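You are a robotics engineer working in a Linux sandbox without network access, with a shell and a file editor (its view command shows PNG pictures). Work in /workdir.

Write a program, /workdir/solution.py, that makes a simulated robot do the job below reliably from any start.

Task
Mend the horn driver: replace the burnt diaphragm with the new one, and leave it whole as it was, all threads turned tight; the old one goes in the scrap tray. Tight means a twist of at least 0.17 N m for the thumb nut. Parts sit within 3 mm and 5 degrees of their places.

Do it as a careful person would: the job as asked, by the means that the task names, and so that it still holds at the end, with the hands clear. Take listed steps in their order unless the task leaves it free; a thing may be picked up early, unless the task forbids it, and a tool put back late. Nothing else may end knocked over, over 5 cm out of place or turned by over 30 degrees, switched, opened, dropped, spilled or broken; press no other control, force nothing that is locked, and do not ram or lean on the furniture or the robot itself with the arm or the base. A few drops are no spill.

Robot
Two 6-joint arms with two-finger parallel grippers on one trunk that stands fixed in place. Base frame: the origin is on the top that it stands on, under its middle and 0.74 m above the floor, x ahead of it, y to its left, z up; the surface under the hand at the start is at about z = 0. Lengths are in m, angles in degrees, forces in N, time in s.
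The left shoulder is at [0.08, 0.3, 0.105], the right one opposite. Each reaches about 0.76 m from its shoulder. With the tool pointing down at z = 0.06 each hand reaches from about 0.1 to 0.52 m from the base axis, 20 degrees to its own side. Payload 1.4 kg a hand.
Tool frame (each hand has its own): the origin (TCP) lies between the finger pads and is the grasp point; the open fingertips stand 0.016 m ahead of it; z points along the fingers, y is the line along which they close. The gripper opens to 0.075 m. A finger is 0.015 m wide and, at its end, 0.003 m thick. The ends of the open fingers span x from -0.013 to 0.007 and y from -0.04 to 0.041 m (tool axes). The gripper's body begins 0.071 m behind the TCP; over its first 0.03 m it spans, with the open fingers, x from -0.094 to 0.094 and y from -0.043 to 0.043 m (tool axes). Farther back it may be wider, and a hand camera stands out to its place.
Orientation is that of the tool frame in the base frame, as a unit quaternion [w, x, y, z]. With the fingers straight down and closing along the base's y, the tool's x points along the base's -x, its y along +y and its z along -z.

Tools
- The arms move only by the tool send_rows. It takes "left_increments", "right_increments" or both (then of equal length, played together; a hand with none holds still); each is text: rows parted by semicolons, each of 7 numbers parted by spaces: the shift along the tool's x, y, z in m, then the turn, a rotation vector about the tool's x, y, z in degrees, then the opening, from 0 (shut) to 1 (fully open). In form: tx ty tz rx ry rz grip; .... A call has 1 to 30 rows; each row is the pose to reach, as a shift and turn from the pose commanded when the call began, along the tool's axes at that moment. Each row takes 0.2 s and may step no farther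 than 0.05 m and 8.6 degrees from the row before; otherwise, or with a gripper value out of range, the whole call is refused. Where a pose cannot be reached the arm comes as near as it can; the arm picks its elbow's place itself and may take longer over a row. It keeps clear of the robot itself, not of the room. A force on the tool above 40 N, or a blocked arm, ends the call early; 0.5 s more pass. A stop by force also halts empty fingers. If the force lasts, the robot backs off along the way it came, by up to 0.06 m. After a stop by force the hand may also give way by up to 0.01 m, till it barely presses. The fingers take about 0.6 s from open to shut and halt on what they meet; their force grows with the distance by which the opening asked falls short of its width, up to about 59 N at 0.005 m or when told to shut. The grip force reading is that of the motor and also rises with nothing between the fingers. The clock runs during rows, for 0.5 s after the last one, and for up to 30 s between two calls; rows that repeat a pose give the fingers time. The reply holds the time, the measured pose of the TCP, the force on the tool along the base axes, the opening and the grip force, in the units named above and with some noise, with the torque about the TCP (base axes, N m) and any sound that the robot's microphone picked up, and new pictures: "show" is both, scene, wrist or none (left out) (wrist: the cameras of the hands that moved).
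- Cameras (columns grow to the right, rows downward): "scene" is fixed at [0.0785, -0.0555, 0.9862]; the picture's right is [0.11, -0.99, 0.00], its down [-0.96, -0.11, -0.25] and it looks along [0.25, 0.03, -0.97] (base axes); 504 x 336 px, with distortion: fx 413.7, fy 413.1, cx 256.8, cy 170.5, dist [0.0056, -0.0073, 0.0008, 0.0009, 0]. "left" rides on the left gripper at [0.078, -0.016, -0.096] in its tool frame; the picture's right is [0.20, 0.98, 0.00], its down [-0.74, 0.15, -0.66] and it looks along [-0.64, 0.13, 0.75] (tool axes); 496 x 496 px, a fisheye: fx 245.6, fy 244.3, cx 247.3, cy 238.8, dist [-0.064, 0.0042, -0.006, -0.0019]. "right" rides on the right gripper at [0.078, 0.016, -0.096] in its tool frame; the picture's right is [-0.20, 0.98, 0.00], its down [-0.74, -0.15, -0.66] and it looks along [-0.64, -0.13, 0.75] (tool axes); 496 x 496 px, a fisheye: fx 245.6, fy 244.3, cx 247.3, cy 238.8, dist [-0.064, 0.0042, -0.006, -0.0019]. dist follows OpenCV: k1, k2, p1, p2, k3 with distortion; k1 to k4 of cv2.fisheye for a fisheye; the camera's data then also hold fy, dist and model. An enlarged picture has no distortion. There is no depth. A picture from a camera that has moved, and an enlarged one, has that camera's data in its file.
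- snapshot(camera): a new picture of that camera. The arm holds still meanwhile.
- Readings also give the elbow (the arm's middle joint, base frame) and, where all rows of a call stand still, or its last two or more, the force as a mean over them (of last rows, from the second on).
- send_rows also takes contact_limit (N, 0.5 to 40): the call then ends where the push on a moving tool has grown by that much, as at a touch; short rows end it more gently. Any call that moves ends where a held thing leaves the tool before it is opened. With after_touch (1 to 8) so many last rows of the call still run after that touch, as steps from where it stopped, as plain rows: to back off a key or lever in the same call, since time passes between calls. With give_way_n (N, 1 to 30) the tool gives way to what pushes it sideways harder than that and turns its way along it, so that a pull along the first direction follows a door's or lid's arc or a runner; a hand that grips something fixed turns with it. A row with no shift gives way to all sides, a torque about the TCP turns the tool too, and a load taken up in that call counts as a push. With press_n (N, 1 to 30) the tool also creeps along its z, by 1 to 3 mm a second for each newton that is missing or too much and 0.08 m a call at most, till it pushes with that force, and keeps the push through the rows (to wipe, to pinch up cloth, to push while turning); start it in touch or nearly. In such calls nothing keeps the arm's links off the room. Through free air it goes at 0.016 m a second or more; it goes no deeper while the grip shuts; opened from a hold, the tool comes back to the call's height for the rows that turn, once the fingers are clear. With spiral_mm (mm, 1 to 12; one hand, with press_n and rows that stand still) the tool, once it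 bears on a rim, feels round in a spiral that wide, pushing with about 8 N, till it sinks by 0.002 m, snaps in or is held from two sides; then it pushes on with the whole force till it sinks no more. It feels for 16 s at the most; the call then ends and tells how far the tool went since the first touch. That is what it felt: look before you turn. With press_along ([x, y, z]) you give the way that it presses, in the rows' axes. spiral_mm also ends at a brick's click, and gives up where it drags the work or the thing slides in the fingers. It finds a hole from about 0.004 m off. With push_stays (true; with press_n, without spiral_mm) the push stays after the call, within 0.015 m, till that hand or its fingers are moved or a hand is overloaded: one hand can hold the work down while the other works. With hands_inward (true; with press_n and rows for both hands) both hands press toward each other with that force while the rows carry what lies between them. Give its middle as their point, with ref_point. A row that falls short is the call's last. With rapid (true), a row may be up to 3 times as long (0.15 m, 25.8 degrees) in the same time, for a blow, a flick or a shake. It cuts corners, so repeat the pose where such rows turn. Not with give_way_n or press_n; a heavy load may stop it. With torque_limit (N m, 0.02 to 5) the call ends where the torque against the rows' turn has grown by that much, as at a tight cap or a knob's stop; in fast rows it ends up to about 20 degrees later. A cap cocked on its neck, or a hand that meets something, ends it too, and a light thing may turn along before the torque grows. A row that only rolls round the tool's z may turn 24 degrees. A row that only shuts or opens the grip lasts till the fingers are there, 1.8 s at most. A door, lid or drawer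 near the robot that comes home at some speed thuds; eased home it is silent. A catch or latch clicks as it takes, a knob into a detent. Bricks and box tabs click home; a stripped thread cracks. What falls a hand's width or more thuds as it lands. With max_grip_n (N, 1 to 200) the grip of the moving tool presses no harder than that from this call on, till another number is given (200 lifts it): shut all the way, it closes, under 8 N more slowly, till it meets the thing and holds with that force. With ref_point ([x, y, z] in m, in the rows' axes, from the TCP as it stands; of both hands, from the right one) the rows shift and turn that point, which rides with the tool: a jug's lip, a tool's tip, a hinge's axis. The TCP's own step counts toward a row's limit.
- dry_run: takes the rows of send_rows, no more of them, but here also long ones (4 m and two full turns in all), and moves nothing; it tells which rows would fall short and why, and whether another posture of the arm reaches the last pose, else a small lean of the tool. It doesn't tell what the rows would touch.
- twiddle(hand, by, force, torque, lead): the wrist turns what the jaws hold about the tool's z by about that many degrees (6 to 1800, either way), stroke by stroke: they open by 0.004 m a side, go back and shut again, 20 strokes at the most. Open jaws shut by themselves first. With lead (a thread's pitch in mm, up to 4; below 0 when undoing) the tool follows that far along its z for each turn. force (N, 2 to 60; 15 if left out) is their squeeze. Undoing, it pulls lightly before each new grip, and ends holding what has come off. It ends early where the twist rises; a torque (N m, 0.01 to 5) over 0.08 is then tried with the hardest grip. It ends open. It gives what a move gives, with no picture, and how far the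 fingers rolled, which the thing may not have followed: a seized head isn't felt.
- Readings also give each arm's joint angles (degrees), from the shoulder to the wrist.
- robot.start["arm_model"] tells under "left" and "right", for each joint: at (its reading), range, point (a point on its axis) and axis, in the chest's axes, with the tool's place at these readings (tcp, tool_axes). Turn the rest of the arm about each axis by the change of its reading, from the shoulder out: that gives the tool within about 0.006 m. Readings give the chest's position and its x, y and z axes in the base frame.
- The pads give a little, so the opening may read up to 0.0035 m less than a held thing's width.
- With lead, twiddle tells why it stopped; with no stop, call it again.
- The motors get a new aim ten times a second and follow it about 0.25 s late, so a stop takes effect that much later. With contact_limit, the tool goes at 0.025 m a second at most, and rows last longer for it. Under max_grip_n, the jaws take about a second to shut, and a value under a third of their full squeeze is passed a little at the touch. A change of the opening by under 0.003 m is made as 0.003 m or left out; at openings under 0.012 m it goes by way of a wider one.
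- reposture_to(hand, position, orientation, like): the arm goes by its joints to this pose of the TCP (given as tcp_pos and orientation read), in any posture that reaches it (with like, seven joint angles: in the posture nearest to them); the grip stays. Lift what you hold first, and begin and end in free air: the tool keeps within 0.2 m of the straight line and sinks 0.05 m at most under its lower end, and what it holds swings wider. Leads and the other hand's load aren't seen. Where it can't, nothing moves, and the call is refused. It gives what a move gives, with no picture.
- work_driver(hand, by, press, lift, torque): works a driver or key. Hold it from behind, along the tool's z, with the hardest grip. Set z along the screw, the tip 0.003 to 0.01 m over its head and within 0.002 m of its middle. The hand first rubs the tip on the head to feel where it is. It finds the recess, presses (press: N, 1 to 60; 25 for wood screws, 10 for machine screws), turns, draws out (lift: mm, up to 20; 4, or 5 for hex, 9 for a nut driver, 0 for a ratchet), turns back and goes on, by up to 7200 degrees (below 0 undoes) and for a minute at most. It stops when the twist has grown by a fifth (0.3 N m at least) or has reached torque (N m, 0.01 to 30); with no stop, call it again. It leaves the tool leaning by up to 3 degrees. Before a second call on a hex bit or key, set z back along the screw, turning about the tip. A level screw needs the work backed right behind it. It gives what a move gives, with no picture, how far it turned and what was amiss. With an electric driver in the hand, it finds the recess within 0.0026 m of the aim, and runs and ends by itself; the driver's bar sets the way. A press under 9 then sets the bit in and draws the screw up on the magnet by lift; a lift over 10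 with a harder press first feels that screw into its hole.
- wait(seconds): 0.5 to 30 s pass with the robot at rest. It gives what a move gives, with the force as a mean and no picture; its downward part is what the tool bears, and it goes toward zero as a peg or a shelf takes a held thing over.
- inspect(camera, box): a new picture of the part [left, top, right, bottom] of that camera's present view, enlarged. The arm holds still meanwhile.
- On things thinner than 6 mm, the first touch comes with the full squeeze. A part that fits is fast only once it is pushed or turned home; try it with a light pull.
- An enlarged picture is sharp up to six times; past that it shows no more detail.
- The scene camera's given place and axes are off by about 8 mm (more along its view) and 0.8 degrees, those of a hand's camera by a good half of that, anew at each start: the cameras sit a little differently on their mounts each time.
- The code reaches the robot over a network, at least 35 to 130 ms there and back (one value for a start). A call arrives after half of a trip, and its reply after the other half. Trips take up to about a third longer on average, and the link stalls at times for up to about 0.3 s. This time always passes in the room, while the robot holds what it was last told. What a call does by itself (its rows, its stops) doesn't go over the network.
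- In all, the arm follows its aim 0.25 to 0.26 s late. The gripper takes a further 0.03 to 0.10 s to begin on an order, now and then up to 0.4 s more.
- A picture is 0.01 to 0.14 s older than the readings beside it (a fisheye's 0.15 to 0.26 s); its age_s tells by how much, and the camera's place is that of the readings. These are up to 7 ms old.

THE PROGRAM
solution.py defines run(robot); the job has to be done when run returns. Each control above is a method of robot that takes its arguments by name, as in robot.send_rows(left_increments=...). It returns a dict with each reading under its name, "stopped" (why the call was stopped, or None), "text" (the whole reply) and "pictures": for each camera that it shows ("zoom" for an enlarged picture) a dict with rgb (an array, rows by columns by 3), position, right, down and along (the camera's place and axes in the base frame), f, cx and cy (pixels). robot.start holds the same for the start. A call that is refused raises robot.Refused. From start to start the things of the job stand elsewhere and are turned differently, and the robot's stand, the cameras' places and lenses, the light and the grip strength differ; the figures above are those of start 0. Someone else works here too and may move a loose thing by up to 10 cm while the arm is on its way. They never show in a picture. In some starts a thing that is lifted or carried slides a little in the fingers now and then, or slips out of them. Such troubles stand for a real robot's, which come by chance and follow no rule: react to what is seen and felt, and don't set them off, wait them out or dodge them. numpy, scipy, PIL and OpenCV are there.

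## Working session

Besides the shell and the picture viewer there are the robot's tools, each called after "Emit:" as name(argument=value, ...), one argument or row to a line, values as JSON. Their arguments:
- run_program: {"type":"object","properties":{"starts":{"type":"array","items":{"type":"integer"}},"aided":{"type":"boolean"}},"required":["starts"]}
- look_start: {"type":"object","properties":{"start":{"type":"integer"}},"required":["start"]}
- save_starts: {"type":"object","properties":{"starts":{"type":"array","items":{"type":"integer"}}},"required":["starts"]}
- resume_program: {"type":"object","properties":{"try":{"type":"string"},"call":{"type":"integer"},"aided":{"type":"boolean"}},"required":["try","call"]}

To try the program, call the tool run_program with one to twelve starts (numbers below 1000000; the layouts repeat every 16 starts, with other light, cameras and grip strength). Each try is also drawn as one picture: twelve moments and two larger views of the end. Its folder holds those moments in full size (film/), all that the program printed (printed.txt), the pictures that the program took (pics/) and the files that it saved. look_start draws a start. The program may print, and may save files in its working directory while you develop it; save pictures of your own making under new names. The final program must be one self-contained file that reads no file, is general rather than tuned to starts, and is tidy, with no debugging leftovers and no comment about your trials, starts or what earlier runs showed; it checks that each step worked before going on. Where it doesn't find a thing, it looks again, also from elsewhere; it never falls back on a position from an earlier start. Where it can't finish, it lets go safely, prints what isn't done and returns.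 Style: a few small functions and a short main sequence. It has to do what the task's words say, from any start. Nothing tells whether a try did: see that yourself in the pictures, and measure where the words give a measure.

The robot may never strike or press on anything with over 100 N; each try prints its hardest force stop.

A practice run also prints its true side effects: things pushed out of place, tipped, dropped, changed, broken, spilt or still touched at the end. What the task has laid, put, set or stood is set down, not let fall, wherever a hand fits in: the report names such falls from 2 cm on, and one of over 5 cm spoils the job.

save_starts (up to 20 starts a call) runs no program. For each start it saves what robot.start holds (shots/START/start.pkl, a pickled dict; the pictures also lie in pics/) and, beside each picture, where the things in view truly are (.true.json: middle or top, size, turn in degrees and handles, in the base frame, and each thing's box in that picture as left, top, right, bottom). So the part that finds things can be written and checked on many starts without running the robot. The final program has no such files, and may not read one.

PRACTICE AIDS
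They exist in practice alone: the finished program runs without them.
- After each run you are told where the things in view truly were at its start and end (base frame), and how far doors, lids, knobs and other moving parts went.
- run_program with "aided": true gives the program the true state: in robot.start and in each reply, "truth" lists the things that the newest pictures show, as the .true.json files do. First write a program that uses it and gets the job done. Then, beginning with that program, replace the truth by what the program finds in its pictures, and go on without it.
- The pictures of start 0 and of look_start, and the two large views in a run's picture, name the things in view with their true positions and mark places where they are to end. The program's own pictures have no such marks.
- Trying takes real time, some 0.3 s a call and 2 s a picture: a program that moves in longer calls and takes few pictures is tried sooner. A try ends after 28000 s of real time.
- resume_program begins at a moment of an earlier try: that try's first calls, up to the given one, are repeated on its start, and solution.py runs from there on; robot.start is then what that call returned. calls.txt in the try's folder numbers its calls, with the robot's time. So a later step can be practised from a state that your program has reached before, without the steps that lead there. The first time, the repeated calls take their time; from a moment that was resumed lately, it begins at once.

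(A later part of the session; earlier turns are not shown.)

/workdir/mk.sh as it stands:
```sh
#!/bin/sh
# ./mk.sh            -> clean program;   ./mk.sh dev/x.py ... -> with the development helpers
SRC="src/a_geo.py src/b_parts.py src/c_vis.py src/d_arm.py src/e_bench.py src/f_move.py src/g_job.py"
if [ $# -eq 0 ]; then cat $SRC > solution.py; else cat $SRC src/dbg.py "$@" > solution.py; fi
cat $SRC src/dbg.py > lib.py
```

```bash
cd /workdir; ./mk.sh; wc solution.py; awk 'length>120' solution.py | wc -l; awk 'length>130' solution.py | wc -l; awk 'length>140' solution.py | wc -l; python3 -m pyflakes solution.py 2>&1 | head; python3 - <<'E'
import ast,re
src=open('solution.py').read()
t=ast.parse(src)
names=[]
for n in ast.walk(t):
    if isinstance(n,(ast.FunctionDef,ast.ClassDef)):
        names.append((n.name,n.end_lineno-n.lineno+1,bool(ast.get_docstring(n))))
for n in t.body:
    if isinstance(n,ast.Assign):
        for x in ast.walk(n.targets[0]):
            if isinstance(x,ast.Name): names.append((x.id,0,True))
print('unused',[n for n,_,_ in names if len(re.findall(r'\b'+n+r'\b',src))<2])
print('longest',sorted([(l,n) for n,l,_ in names])[::-1][:15])
print('nodoc',[(n,l) for n,l,d in names if not d])
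E
cat dev/trace.py; cat src/dbg.py | head -70
```

```text
 1345  8415 63431 solution.py
40
14
1
python3.13: No module named pyflakes
unused []
longest [(179, 'Bench'), (163, 'Hand'), (110, 'View'), (54, 'Wrench'), (42, 'Arm'), (24, 'Thing'), (21, 'outline'), (20, 'reach'), (20, 'play'), (20, 'insert'), (18, 'take'), (17, 'scrap'), (17, 'run_on'), (17, 'refine'), (17, 'parking')]
nodoc [('best', 2), ('pose', 4), ('shift', 2), ('rot', 2), ('spin', 2), ('twist', 2), ('untwist', 2), ('apply', 2), ('raised', 2), ('heading', 2), ('wrap', 2), ('tilt', 2), ('apart', 2), ('upright', 2), ('moved', 2), ('camera_pose', 3), ('finger_edges', 8), ('find', 3), ('survey', 13), ('take_off', 5), ('scrap', 17), ('check_seated', 5), ('put_on', 4), ('screw_on', 8), ('attempt', 9), ('run', 14), ('__init__', 4), ('pixels', 2), ('sample', 3), ('normals', 4), ('__init__', 11), ('bearing', 2), ('__init__', 9), ('reading', 2), ('width', 2), ('read_pose', 2), ('joints', 2), ('pose', 2), ('pose_at', 2), ('joints_for', 2), ('follow', 4), ('grip', 2), ('__init__', 7), ('middle', 2), ('__init__', 13), ('standing', 2), ('put_driver', 5), ('__init__', 4), ('tool', 2), ('can', 2), ('turn', 2), ('rise', 2), ('twist', 2), ('goal', 2), ('in_tray', 2), ('misfit', 3)]

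RESUME = None
STOP = None
CALL = None
_T = {'f': None, 'bench': None, 'k': 0, 'pics': 0}
def tr(*a):
    if _T['f'] is None: _T['f'] = open('trace.txt', 'w', buffering=1)
    b = _T['bench']
    print('%4d %4.0f' % (b.robot.n, max(h.reply['time_s'] for h in b.hands)), *a, file=_T['f'])
def mm(v): return '[' + ' '.join('%.1f' % (x * 1000) for x in v) + ']'
def short(T): return 'None' if T is None else '%s t%.1f y%.1f' % (mm(T[:3, 3]), tilt(T), heading(T[:, 0]))
def state(h): return '%s %s F%s Tz%.2f w%.1f %s' % (h.side[0], mm(h.pose[:3, 3]), h.reading('wrist_force'), h.reading('wrist_torque')[2], h.width * 1000, h.reply['stopped'] or '')
def hook(owner, name, after=None, before=None):
    get, put = (owner.__getitem__, owner.__setitem__) if isinstance(owner, dict) else (lambda n: getattr(owner, n), lambda n, f: setattr(owner, n, f))
    f = get(name)
    def g(*a, **k):
        pre = before(*a, **k) if before else None
        r = f(*a, **k)
        if after: after(r, pre, *a, **k)
        return r
    put(name, g)
def _fit(r, pre, view, part, poses, *a, **k):
    q, T = r; _T['pics'] += 1
    if _T.get('view') is not view or q > _T['last'][1]: _T['last'] = (_T['pics'], q)
    _T['view'] = view
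    im = overlay(view, [(part, T)]); cv2.putText(im, '%d %.2f' % (_T['pics'], q), (4, 18), 0, .6, (255, 255, 255), 2)
    cv2.imwrite('f%03d.jpg' % _T['pics'], im[:, :, ::-1])
    pickle.dump(dict(picture=dict(view.picture, rgb=cv2.imencode('.png', view.picture['rgb'])[1]), camera=view.camera, tool=view.tool, width=view.width, screens=view.screens, part=part, T=T, q=q, guess=poses[len(poses) // 2]), open('f%03d.pkl' % _T['pics'], 'wb'))
hook(View, 'fit', _fit)
hook(Bench, 'fit', lambda r, p, b, h, t, g, *a, **k: tr('  fit', t.name, t.where, 'f%d %.2f' % _T['last'], 'None' if r is None else 'd' + mm(r[:3, 3] - g[:3, 3]) + ' ' + short(r)))
hook(Bench, 'sight', lambda r, p, b, h: tr('  sight', h.side[0], 'f%d %.2f' % _T['last'], mm(h.pose[:3, 3] - p[:3, 3]), np.degrees(untwist(inv(p) @ h.pose)[3:])), lambda b, h: h.pose)
hook(Bench, 'put_driver', lambda r, p, b, T: tr('  DRIVER', short(T)))
hook(Bench, 'feel', lambda r, p, b, h: tr('  held', mm(h.held[:3, 3]), np.degrees(h.held[:2, 2]), state(h)))
hook(Bench, 'note', lambda r, p, b, t, T: tr('  note', t.name, t.where, short(t.pose)))
hook(Bench, 'spot_tray', lambda r, p, b, v: tr('  tray', short(r)))
hook(Hand, 'calibrate', lambda r, p, h: tr('  cal', h.side[0], '%.2f' % h.mount_share, mm(h.mount[:3, 3] - p[:3, 3])), lambda h: h.mount)
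hook(Hand, 'lower', lambda r, p, h, T, *a: tr('  lower %.1f' % (r * 1000), 'from', mm(p[:3, 3] - T[:3, 3]), 'to', mm(h.pose[:3, 3] - T[:3, 3]), state(h)), lambda h, *a: h.pose)
hook(Hand, 'wiggle', lambda r, p, h, T, rad: tr('  wiggle %.1f' % (rad * 1000), mm(h.pose[:3, 3] - T[:3, 3])))
hook(Hand, 'grip', lambda r, p, h, o, *a: tr('  grip %.0f' % (o * 1000), state(h)))
hook(Hand, 'play', lambda r, p, h, *a, **k: (r or 'sound' in h.reply['text'].lower()) and tr('  STOP', state(h), [l for l in h.reply['text'].split('\n') if 'sound' in l.lower()]))
hook(Wrench, 'stroke', lambda r, p, w, turn, rise, **k: tr('  stroke %.0f %.1f' % (turn, rise * 1000), mm((w.hand.pose @ inv(w.grip))[:3, 3] - w.seat[:3, 3]), state(w.hand)))
hook(Wrench, 'wind_up', lambda r, p, w, d: tr('  drag %.2f' % d, '  wind', r, '%.0f -> %.0f' % (p, w.turn), state(w.hand)), lambda w, d: w.turn)
hook(globals(), 'choose_grip', lambda r, p, b, t, g: tr(' plan', t.name, r[0].side[0], 'turn %.0f lean %.0f' % (wrap(heading(-(t.pose @ r[1])[:, 0]) - r[0].arm.bearing(t.pose)), 180 - tilt(r[1])), short(t.pose)))
hook(globals(), 'set_down', None, lambda b, h, P: tr(' set_down', short(P)))
hook(globals(), 'recover', lambda r, p, b: tr(' RECOVERED', *[state(h) for h in b.hands]))
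_mis = Mishap.__init__
def _mishap(self, *a): _mis(self, *a); tr(' MISHAP', *a)
Mishap.__init__ = _mishap
_attempt, _Bench, _run = attempt, Bench, run
def attempt(bench, step, thing):
    _T['k'] += 1
    if RESUME and _T['k'] <= RESUME[1]: return
    if STOP and _T['k'] > STOP: raise Mishap('stop')
    tr('== STEP', _T['k'], step.__name__, thing and thing.name)
    _attempt(bench, step, thing)
    pickle.dump((bench.robot.n, _plain(bench, set())), open('cp_%d.pkl' % _T['k'], 'wb'))
    tr('== CP', _T['k'], 'call', bench.robot.n)
_init = Bench.__init__
def _bench(self, robot):
    if RESUME:
        n, d = pickle.load(open('/workdir/runs/%s/cp_%d.pkl' % RESUME, 'rb'))
        old = _live(d, Counted(robot, CALL or n), {})
        real, Hand.__init__ = Hand.__init__, lambda *a: None
        _init(self, old.robot); Hand.__init__ = real
        for t, o in zip(self.things, old.things): t.where, t.pose = o.where, o.pose
        for k in ('hands', 'driver', 'found', 'bare', 'mat_hue', 'reserved'): setattr(self, k, getattr(old, k))
        for h in self.hands: h.blocked = getattr(h, 'blocked', [])
        for h in self.hands if CALL else []:
            h.reply = old.robot.wait(seconds=.5); h.aim, h.lag, h.opening = h.joints, np.zeros(6), min(WIDEST, h.width)
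    else: _init(self, Counted(robot))
    _T['bench'] = self
Bench.__init__ = _bench
_PULL = []
hook(Hand, 'step', lambda r, p, h, *a, **k: _PULL.append('%.1f/%.0f' % (h.pose[2, 3] * 1000, h.reading('wrist_force')[2])))
hook(globals(), 'comes_loose', lambda r, p, h, m: tr('  pull', r, '%.1f:' % (p * 1000), *_PULL), lambda h, m: (_PULL.clear(), h.pose[2, 3])[1])
hook(globals(), 'allowed', lambda r, p, b, h, T, o: r or tr('  barred', h.side[0], short(T)))
_OFF = []
hook(Hand, 'settle', None, lambda h, T, *a: _OFF.append((h.robot.n, (inv(T) @ h.pose)[:3, 3])))
hook(Wrench, 'swing', lambda r, p, w, turn, rise: tr('  swing %.0f' % turn, mm(_OFF[-1][1]), 'n%d' % (w.hand.robot.n - _OFF[-1][0]), mm((inv(w.tool(turn, rise)) @ w.hand.pose)[:3, 3])))

import pickle, time
np.set_printoptions(precision=2, suppress=True, linewidth=170)
_n = [0]
def things(r, name): return [t for t in r.get('truth', []) if t['name'] == name]
def fmt(T): return '%s tilt(%.1f %.1f) yaw %.1f' % ((T[:3, 3] * 1000).round(1), *np.degrees(T[:2, 2] * np.sign(T[2, 2])), heading(T[:3, 0] * np.sign(T[2, 2])))
def log(h, tag=''):
    print(tag, h.side[0], 't%.0f' % h.reply['time_s'], fmt(h.pose), 'F', h.reading('wrist_force'), 'T', h.reading('wrist_torque'), 'w%.1f' % (h.width * 1000), h.reading('grasp_force'), h.reply['stopped'] or '')
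def extra(h):
    print('   >>', ' | '.join(l for l in h.reply['text'].split('\n') if not l.startswith(('left_', 'right_', 'chest', 'time_s'))))
def keep(view, tag, **kw):
    _n[0] += 1
    pickle.dump(dict(picture=view.picture, camera=view.camera, tool=view.tool, width=view.width, **kw), open('%03d_%s.pkl' % (_n[0], tag), 'wb'))
def overlay(view, items, k=1):
    im = cv2.resize((255 * (view.picture['rgb'] / 255.) ** 0.6).astype(np.uint8), None, fx=k, fy=k, interpolation=cv2.INTER_CUBIC)
    for (part, T), col in zip(items, [(0, 255, 0), (255, 0, 255), (0, 255, 255), (255, 255, 0)] * 3):
        P, D = view.edges(part, T)
        for u in view.pixels(T, P): cv2.circle(im, tuple(int(round(((v + .5) * k - .5) * 16)) for v in u), 9, col, -1, cv2.LINE_AA, 4)
    return im
def load(f):
    d = pickle.load(open(f, 'rb')); v = View(d['picture'], d['camera'], d['tool'], d['width']); v.d = d; return v
def tile(ims, cols, out='v/a.png', k=1):
    ims = [np.pad(i[:496 * 2, :], ((0, max(0, ims[0].shape[1] - i.shape[0])), (0, max(0, ims[0].shape[1] - i.shape[1])), (0, 0)))[:ims[0].shape[1], :ims[0].shape[1]] for i in ims]
    ims += [ims[0] * 0] * (-len(ims) % cols)
    cv2.imwrite(out, cv2.resize(np.vstack([np.hstack(ims[i:i + cols]) for i in range(0, len(ims), cols)])[:, :, ::-1], None, fx=k, fy=k, interpolation=cv2.INTER_AREA))

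class Counted:
    def __init__(self, robot, n=0): self.robot, self.n, self.start, self.Refused = robot, n, robot.start, robot.Refused
    def __getattr__(self, name):
        def call(**kw):
            reply = getattr(self.robot, name)(**kw)
            self.n += 1
            return reply
        return call
def _plain(o, seen):
    if isinstance(o, (Counted,)): return '@robot'
    if isinstance(o, dict): return {k: _plain(v, seen) for k, v in o.items()}
    if isinstance(o, (list, tuple)): return type(o)(_plain(v, seen) for v in o)
    if type(o).__name__ in ('Bench', 'Hand', 'Arm', 'Thing', 'View'):
        if id(o) in seen: return {'@ref': id(o)}
        seen.add(id(o)); return {'@cls': type(o).__name__, '@id': id(o), 'd': _plain(o.__dict__, seen)}
    return o
def _live(o, robot, made):
    if isinstance(o, str) and o == '@robot': return robot
    if isinstance(o, dict):
        if '@ref' in o: return made[o['@ref']]
        if '@cls' in o:
            x = made[o['@id']] = object.__new__(globals()[o['@cls']]); x.__dict__.update(_live(o['d'], robot, made)); return x
        return {k: _live(v, robot, made) for k, v in o.items()}
    if isinstance(o, (list, tuple)): return type(o)(_live(v, robot, made) for v in o)
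    return o
def checkpoint(bench, tag):
    pickle.dump((bench.robot.n, _plain(bench, set())), open('cp_%s.pkl' % tag, 'wb'))
    print('== CP', tag, 'call', bench.robot.n, 't%.0f' % max(h.reply['time_s'] for h in bench.hands))
def restore(robot, run, tag):
    n, d = pickle.load(open('/workdir/runs/%s/cp_%s.pkl' % (run, tag), 'rb'))
    return _live(d, Counted(robot, n), {})
def downward(point, yaw): return grasp(point, yaw) @ shift(z=.01)
def loadfit(f):
    d = pickle.load(open(f, 'rb')); d['picture']['rgb'] = cv2.imdecode(d['picture']['rgb'], 1)
    v = View(d['picture'], d['camera'], d['tool'], d['width']); v.screens = d['screens']; v.d = d; return v
```

```bash
cd /workdir; cat runs/053_start47/trace.txt | cut -c1-200 | head -60
```

```text
 386  620 == STEP 8 put_on back cover
 386  620  plan back cover l turn 25 lean 20 [289.6 192.5 10.7] t0.0 y32.1
 389  627   grip 70 l [286.4 193.0 118.5] F[0.7 0.  1. ] Tz-0.04 w70.0 
 392  630   fit back cover on the bench f1 0.78 d[-4.2 -2.4 -2.0] [285.5 190.0 8.7] t0.5 y33.2
 392  630   note back cover on the bench [285.5 190.0 8.7] t0.0 y33.2
 395  634   grip 46 l [282.1 189.5 45.0] F[-1.3  1.8  2.3] Tz-0.02 w51.6 
 398  637   pull True 45.0: 46.2/-4 47.9/-4 50.4/-3
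 401  640   fit back cover in the hand f2 0.28 None
 402  640   fit back cover in the hand f3 0.76 d[-2.6 -0.2 -17.2] [274.1 192.9 25.3] t2.3 y33.2
 402  640   held [17.0 -0.5 51.0] [-19.75   0.8 ] l [274.6 192.3 79.1] F[-0.1  0.3 -2.3] Tz-0.02 w51.4 
 408  650   lower -5.9 from [0.0 0.0 11.2] to [-0.4 0.1 -5.9] l [274.2 192.4 62.0] F[-0.5  2.1  6.7] Tz-0.04 w51.4 
 410  651   grip 64 l [275.0 191.5 64.9] F[ 0.7 -1.9 -0.5] Tz-0.05 w64.4 
 410  651   note back cover on the bench [273.5 192.9 8.3] t0.0 y33.1
 411  653  MISHAP the back cover has slid in the fingers
 415  658  RECOVERED l [278.0 190.9 97.3] F[ 1.3 -0.1  0.2] Tz0.01 w64.4  r [277.6 -302.2 162.6] F[1.7 0.1 1.8] Tz-0.01 w74.8 
 415  658  plan back cover l turn 50 lean 16 [273.5 192.9 8.3] t0.0 y33.1
 418  663   grip 70 l [272.9 191.5 119.5] F[-0.3  0.4 -1.8] Tz0.02 w70.4 
 421  666   fit back cover on the bench f6 0.72 d[0.6 0.6 0.2] [274.1 193.4 8.4] t0.1 y32.6
 421  666   note back cover on the bench [274.1 193.4 8.4] t0.0 y32.6
 424  670   grip 46 l [271.8 192.2 45.5] F[ 0.7 -1.   3.4] Tz0.03 w50.8 
 426  671   pull True 45.5: 46.4/-4 49.2/-4
 429  675   fit back cover in the hand f7 0.68 d[0.1 -0.5 0.7] [267.0 196.3 43.7] t1.7 y32.6
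 429  675   held [7.8 -0.0 35.8] [-15.94   0.44] l [265.8 195.4 80.2] F[-1.2  0.8 -2.8] Tz0.01 w50.8 
 433  681   sight l f11 0.65 [-0.9 -1.3 -1.0] [-0.31  0.74  0.9 ]
 434  681   fit back cover in the hand f12 0.69 d[0.0 -0.0 -0.3] [334.3 11.3 98.0] t1.5 y9.8
 434  681   held [7.8 -0.1 36.1] [-16.12   0.45] l [332.3 10.4 134.8] F[-1.   1.6 -2.9] Tz0.02 w50.8 
 439  686   sight l f15 0.55 [-1.6 0.4 5.3] [-1.03 -1.77 -2.14]
 440  686   fit back cover in the hand f20 0.67 d[-0.0 -0.0 0.0] [334.8 12.0 97.0] t2.0 y13.5
 440  686   held [7.9 -0.1 36.1] [-16.15   0.41] l [331.0 11.4 133.7] F[-0.3 -0.3 -3.2] Tz-0.05 w50.8 
 447  694   lower 32.9 from [0.5 0.6 33.8] to [-0.2 0.0 32.9] l [332.4 11.1 127.7] F[0.7 0.1 1.7] Tz-0.03 w50.8 
 448  698   wiggle 2.0 [-0.3 0.5 3.0]
 449  701   wiggle 3.0 [0.1 1.0 3.1]
 450  704   wiggle 4.0 [-0.7 -0.9 2.7]
 451  707   wiggle 5.0 [-0.8 1.2 -3.4]
 458  715   lower 2.9 from [-0.8 1.2 27.0] to [-0.6 -0.2 2.9] l [332.0 10.9 97.7] F[ 2.  -0.9  6. ] Tz0.01 w50.4 
 461  719   sight l f25 0.62 [2.1 0.5 -5.2] [1.33 1.89 1.97]
 462  719   fit back cover in the hand f28 0.68 d[0.2 -0.0 0.1] [334.6 11.5 87.2] t1.5 y11.1
 462  719   held [7.6 -0.1 36.0] [-15.5    0.55] l [333.0 11.7 124.0] F[-2.   1.6 -2.8] Tz-0.03 w50.4 
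 471  730   lower 29.0 from [1.0 0.9 34.7] to [-0.5 0.0 29.0] l [332.3 11.1 123.7] F[ 2.  -1.5  2. ] Tz0.00 w50.4 
 472  733   wiggle 2.0 [1.1 1.2 0.1]
 480  741   lower -2.0 from [1.1 1.2 26.6] to [1.1 -0.5 -2.0] l [333.9 10.6 92.7] F[ 1.3 -1.3  4.8] Tz-0.06 w50.2 
 482  743   grip 64 l [335.3 9.7 97.1] F[-0.1 -1.2 -1.1] Tz-0.03 w64.2 
 482  743   note back cover on the driver [335.2 11.2 58.0] t0.0 y10.7
 485  745   sight l f31 0.61 [-1.2 1.0 2.2] [ 0.28 -1.16  0.67]
 486  745   fit back cover on the driver f36 0.69 d[-0.1 -0.1 0.0] [335.1 11.1 58.0] t0.4 y10.5
 486  745   note back cover on the driver [335.2 11.2 58.0] t0.0 y10.7
 486  745 == CP 8 call 486
 486  745  MISHAP stop
```

```bash
cd /workdir; cp -r src src_v53; awk 'length>120 {print FILENAME":"FNR": "length}' src/[a-g]_*.py | tr '\n' ' '; cat sub.py; awk 'length>125 {print FILENAME":"FNR": "$0}' src/[a-g]_*.py
```

```text
src/b_parts.py:14: 122 src/b_parts.py:15: 134 src/b_parts.py:23: 134 src/b_parts.py:39: 129 src/b_parts.py:56: 127 src/c_vis.py:139: 134 src/c_vis.py:147: 122 src/c_vis.py:154: 135 src/c_vis.py:157: 131 src/c_vis.py:181: 122 src/c_vis.py:187: 140 src/d_arm.py:110: 127 src/d_arm.py:113: 122 src/d_arm.py:127: 129 src/d_arm.py:179: 123 src/d_arm.py:217: 140 src/e_bench.py:6: 132 src/e_bench.py:17: 129 src/e_bench.py:19: 121 src/e_bench.py:32: 124 src/e_bench.py:42: 124 src/e_bench.py:43: 132 src/e_bench.py:92: 145 src/e_bench.py:93: 127 src/e_bench.py:129: 129 src/e_bench.py:158: 131 src/e_bench.py:191: 129 src/e_bench.py:194: 127 src/f_move.py:63: 124 src/f_move.py:68: 121 src/f_move.py:69: 132 src/f_move.py:81: 121 src/f_move.py:82: 131 src/f_move.py:137: 132 src/f_move.py:142: 129 src/f_move.py:148: 122 src/f_move.py:157: 129 src/g_job.py:128: 126 src/g_job.py:187: 121 src/g_job.py:238: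 126 def sub(f,a,b):
    s=open('/workdir/src/'+f).read(); assert s.count(a)==1,(f,a,s.count(a)); open('/workdir/src/'+f,'w').write(s.replace(a,b))
src/b_parts.py:15: COVER = ([(0, 0, .050, 0, .016, 'tbs'), (0, 0, .048, .016, .018, 't'), (0, 0, .026, .018, .038, 'tbs'), (0, 0, .024, .038, .040, 't')]
src/b_parts.py:23: CAMERA_POST = [(0, 0, .052, 0, .040, ''), (0, 0, .038, .040, .055, ''), (0, 0, .028, .055, .082, ''), (-.025, 0, .022, .082, .13, '')]
src/b_parts.py:39:     return apply(T, [(x + r * np.cos(a), y + r * np.sin(a), z) for x, y, r, lo, hi, _ in part for z in (lo, hi) for a in around])
src/b_parts.py:56:     edges = [np.linspace(f[a], f[b], 16) for f in fingers(width) for a, b in ((2, 1), (1, 8), (4, 5), (6, 5), (5, 9), (5, 10))]
src/c_vis.py:139:         """Moves a pose till its edges lie on those of the picture; gives the share that do in their worst direction, and the pose."""
src/c_vis.py:154:         return np.linalg.eigvals(np.linalg.solve(normal.T @ normal + np.eye(2) / 10, normal.T @ (normal * met[:, None]))).real.min(), T
src/c_vis.py:157:         """The poses, each with the shift at which its edges run most like the picture's and lie most on a tint; the best first."""
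src/c_vis.py:187:         (inside, cover), (around, weight) = ([cv2.GaussianBlur(np.float32(a), (0, 0), k * radius / CELL) for a in (plan[tint] * seen, seen)]
src/d_arm.py:110:             errors = [untwist(self.mount @ inv(C) @ pose(t=x[6:]) @ self.arm.forward(q + x[:6])[0]) for q, C in self.sightings]
src/d_arm.py:127:             picture = self.robot.inspect(camera=self.side, box=[int(v) for v in (*corner, *(corner + size))])['pictures']['zoom']
src/d_arm.py:217:         self.follow([self.joints_for(shift(*radius * np.array([np.cos(a), np.sin(a)])) @ T) for a in np.arange(13) * np.pi / 5], free=False)
src/e_bench.py:6: LOOKOUTS = {'left': [(.28, .06), (.16, .13), (.31, .21), (.16, .02)], 'right': [(.28, -.10), (.17, -.14), (.34, -.25), (.37, -.10)]}
src/e_bench.py:17:     def __init__(self, name, part, tint, width=0., height=0., seat=None, entry=0., rest=0., turns=(0,), tilts=(0,), squeeze=200):
src/e_bench.py:43:         self.old, self.new = (Thing(f'{age} diaphragm', DIAPHRAGM, RED, .058, .009, shift(z=PLATE), .007, tilts=(0, 20), squeeze=18)
src/e_bench.py:92:             T = view.search(lambda T: view.edges([s for s in part if s[:2] == (0, 0)], T, .005), [T], grid((20, .003), (20, .003), (3, .006)))[0]
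src/e_bench.py:93:             turns = [upright(T, T[2, 3]) @ spin(heading(self.driver[:, 0]) - heading(T[:, 0]) + a) for a in range(-60, 60, 10)]
src/e_bench.py:129:         share, T = best(view.fit(thing.part, poses, shifts, slack, min(.002, thing.radius / 15), thing.tint) for poses in groups)
src/e_bench.py:158:             thing.where, thing.pose = ON_DRIVER, raised(seat, max(0, rise)) @ spin(120 * round(turn / 120) * (thing is self.cover))
src/e_bench.py:191:             for border in cv2.findContours(np.uint8((plan[YELLOW] > level) & seen), cv2.RETR_EXTERNAL, cv2.CHAIN_APPROX_NONE)[0]:
src/e_bench.py:194:                 if (spare > -.012).all() and (spare < .025).all() and cv2.contourArea(border) * CELL ** 2 > .8 * np.prod(size):
src/f_move.py:69:     reply = bench.robot.dry_run(**{h.side + '_increments': '; '.join(h.row(joints, opening) for joints in paths[h]) for h in paths})
src/f_move.py:82:     body_room = min(*(distance(body, *solid) for solid in others), body[:, 2].min() - BOARD, (FAR_SIDE - body @ [1, 0, -.7]).min())
src/f_move.py:137:     """For each hand that can take a thing and put it at a goal: a score, the hand, and the grip (the tool in the thing's frame)."""
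src/f_move.py:142:         options = [(merit + tilt(grip) / (12 if fallen else 250) - strain, hand, grip) for merit, grip in options if merit > .15]
src/f_move.py:157:     """The best pose on the bare mat for a hand to set a thing down clear of all else, after its score; None if there is none."""
src/g_job.py:128:     """Brings a thing over the pose goal(), by way of the mat if no grip serves at both ends; gives the hand and that pose."""
src/g_job.py:238:     """Turns a nut off its thread and keeps hold of it. Near the end it is pulled lightly, so that it does not catch again."""
```

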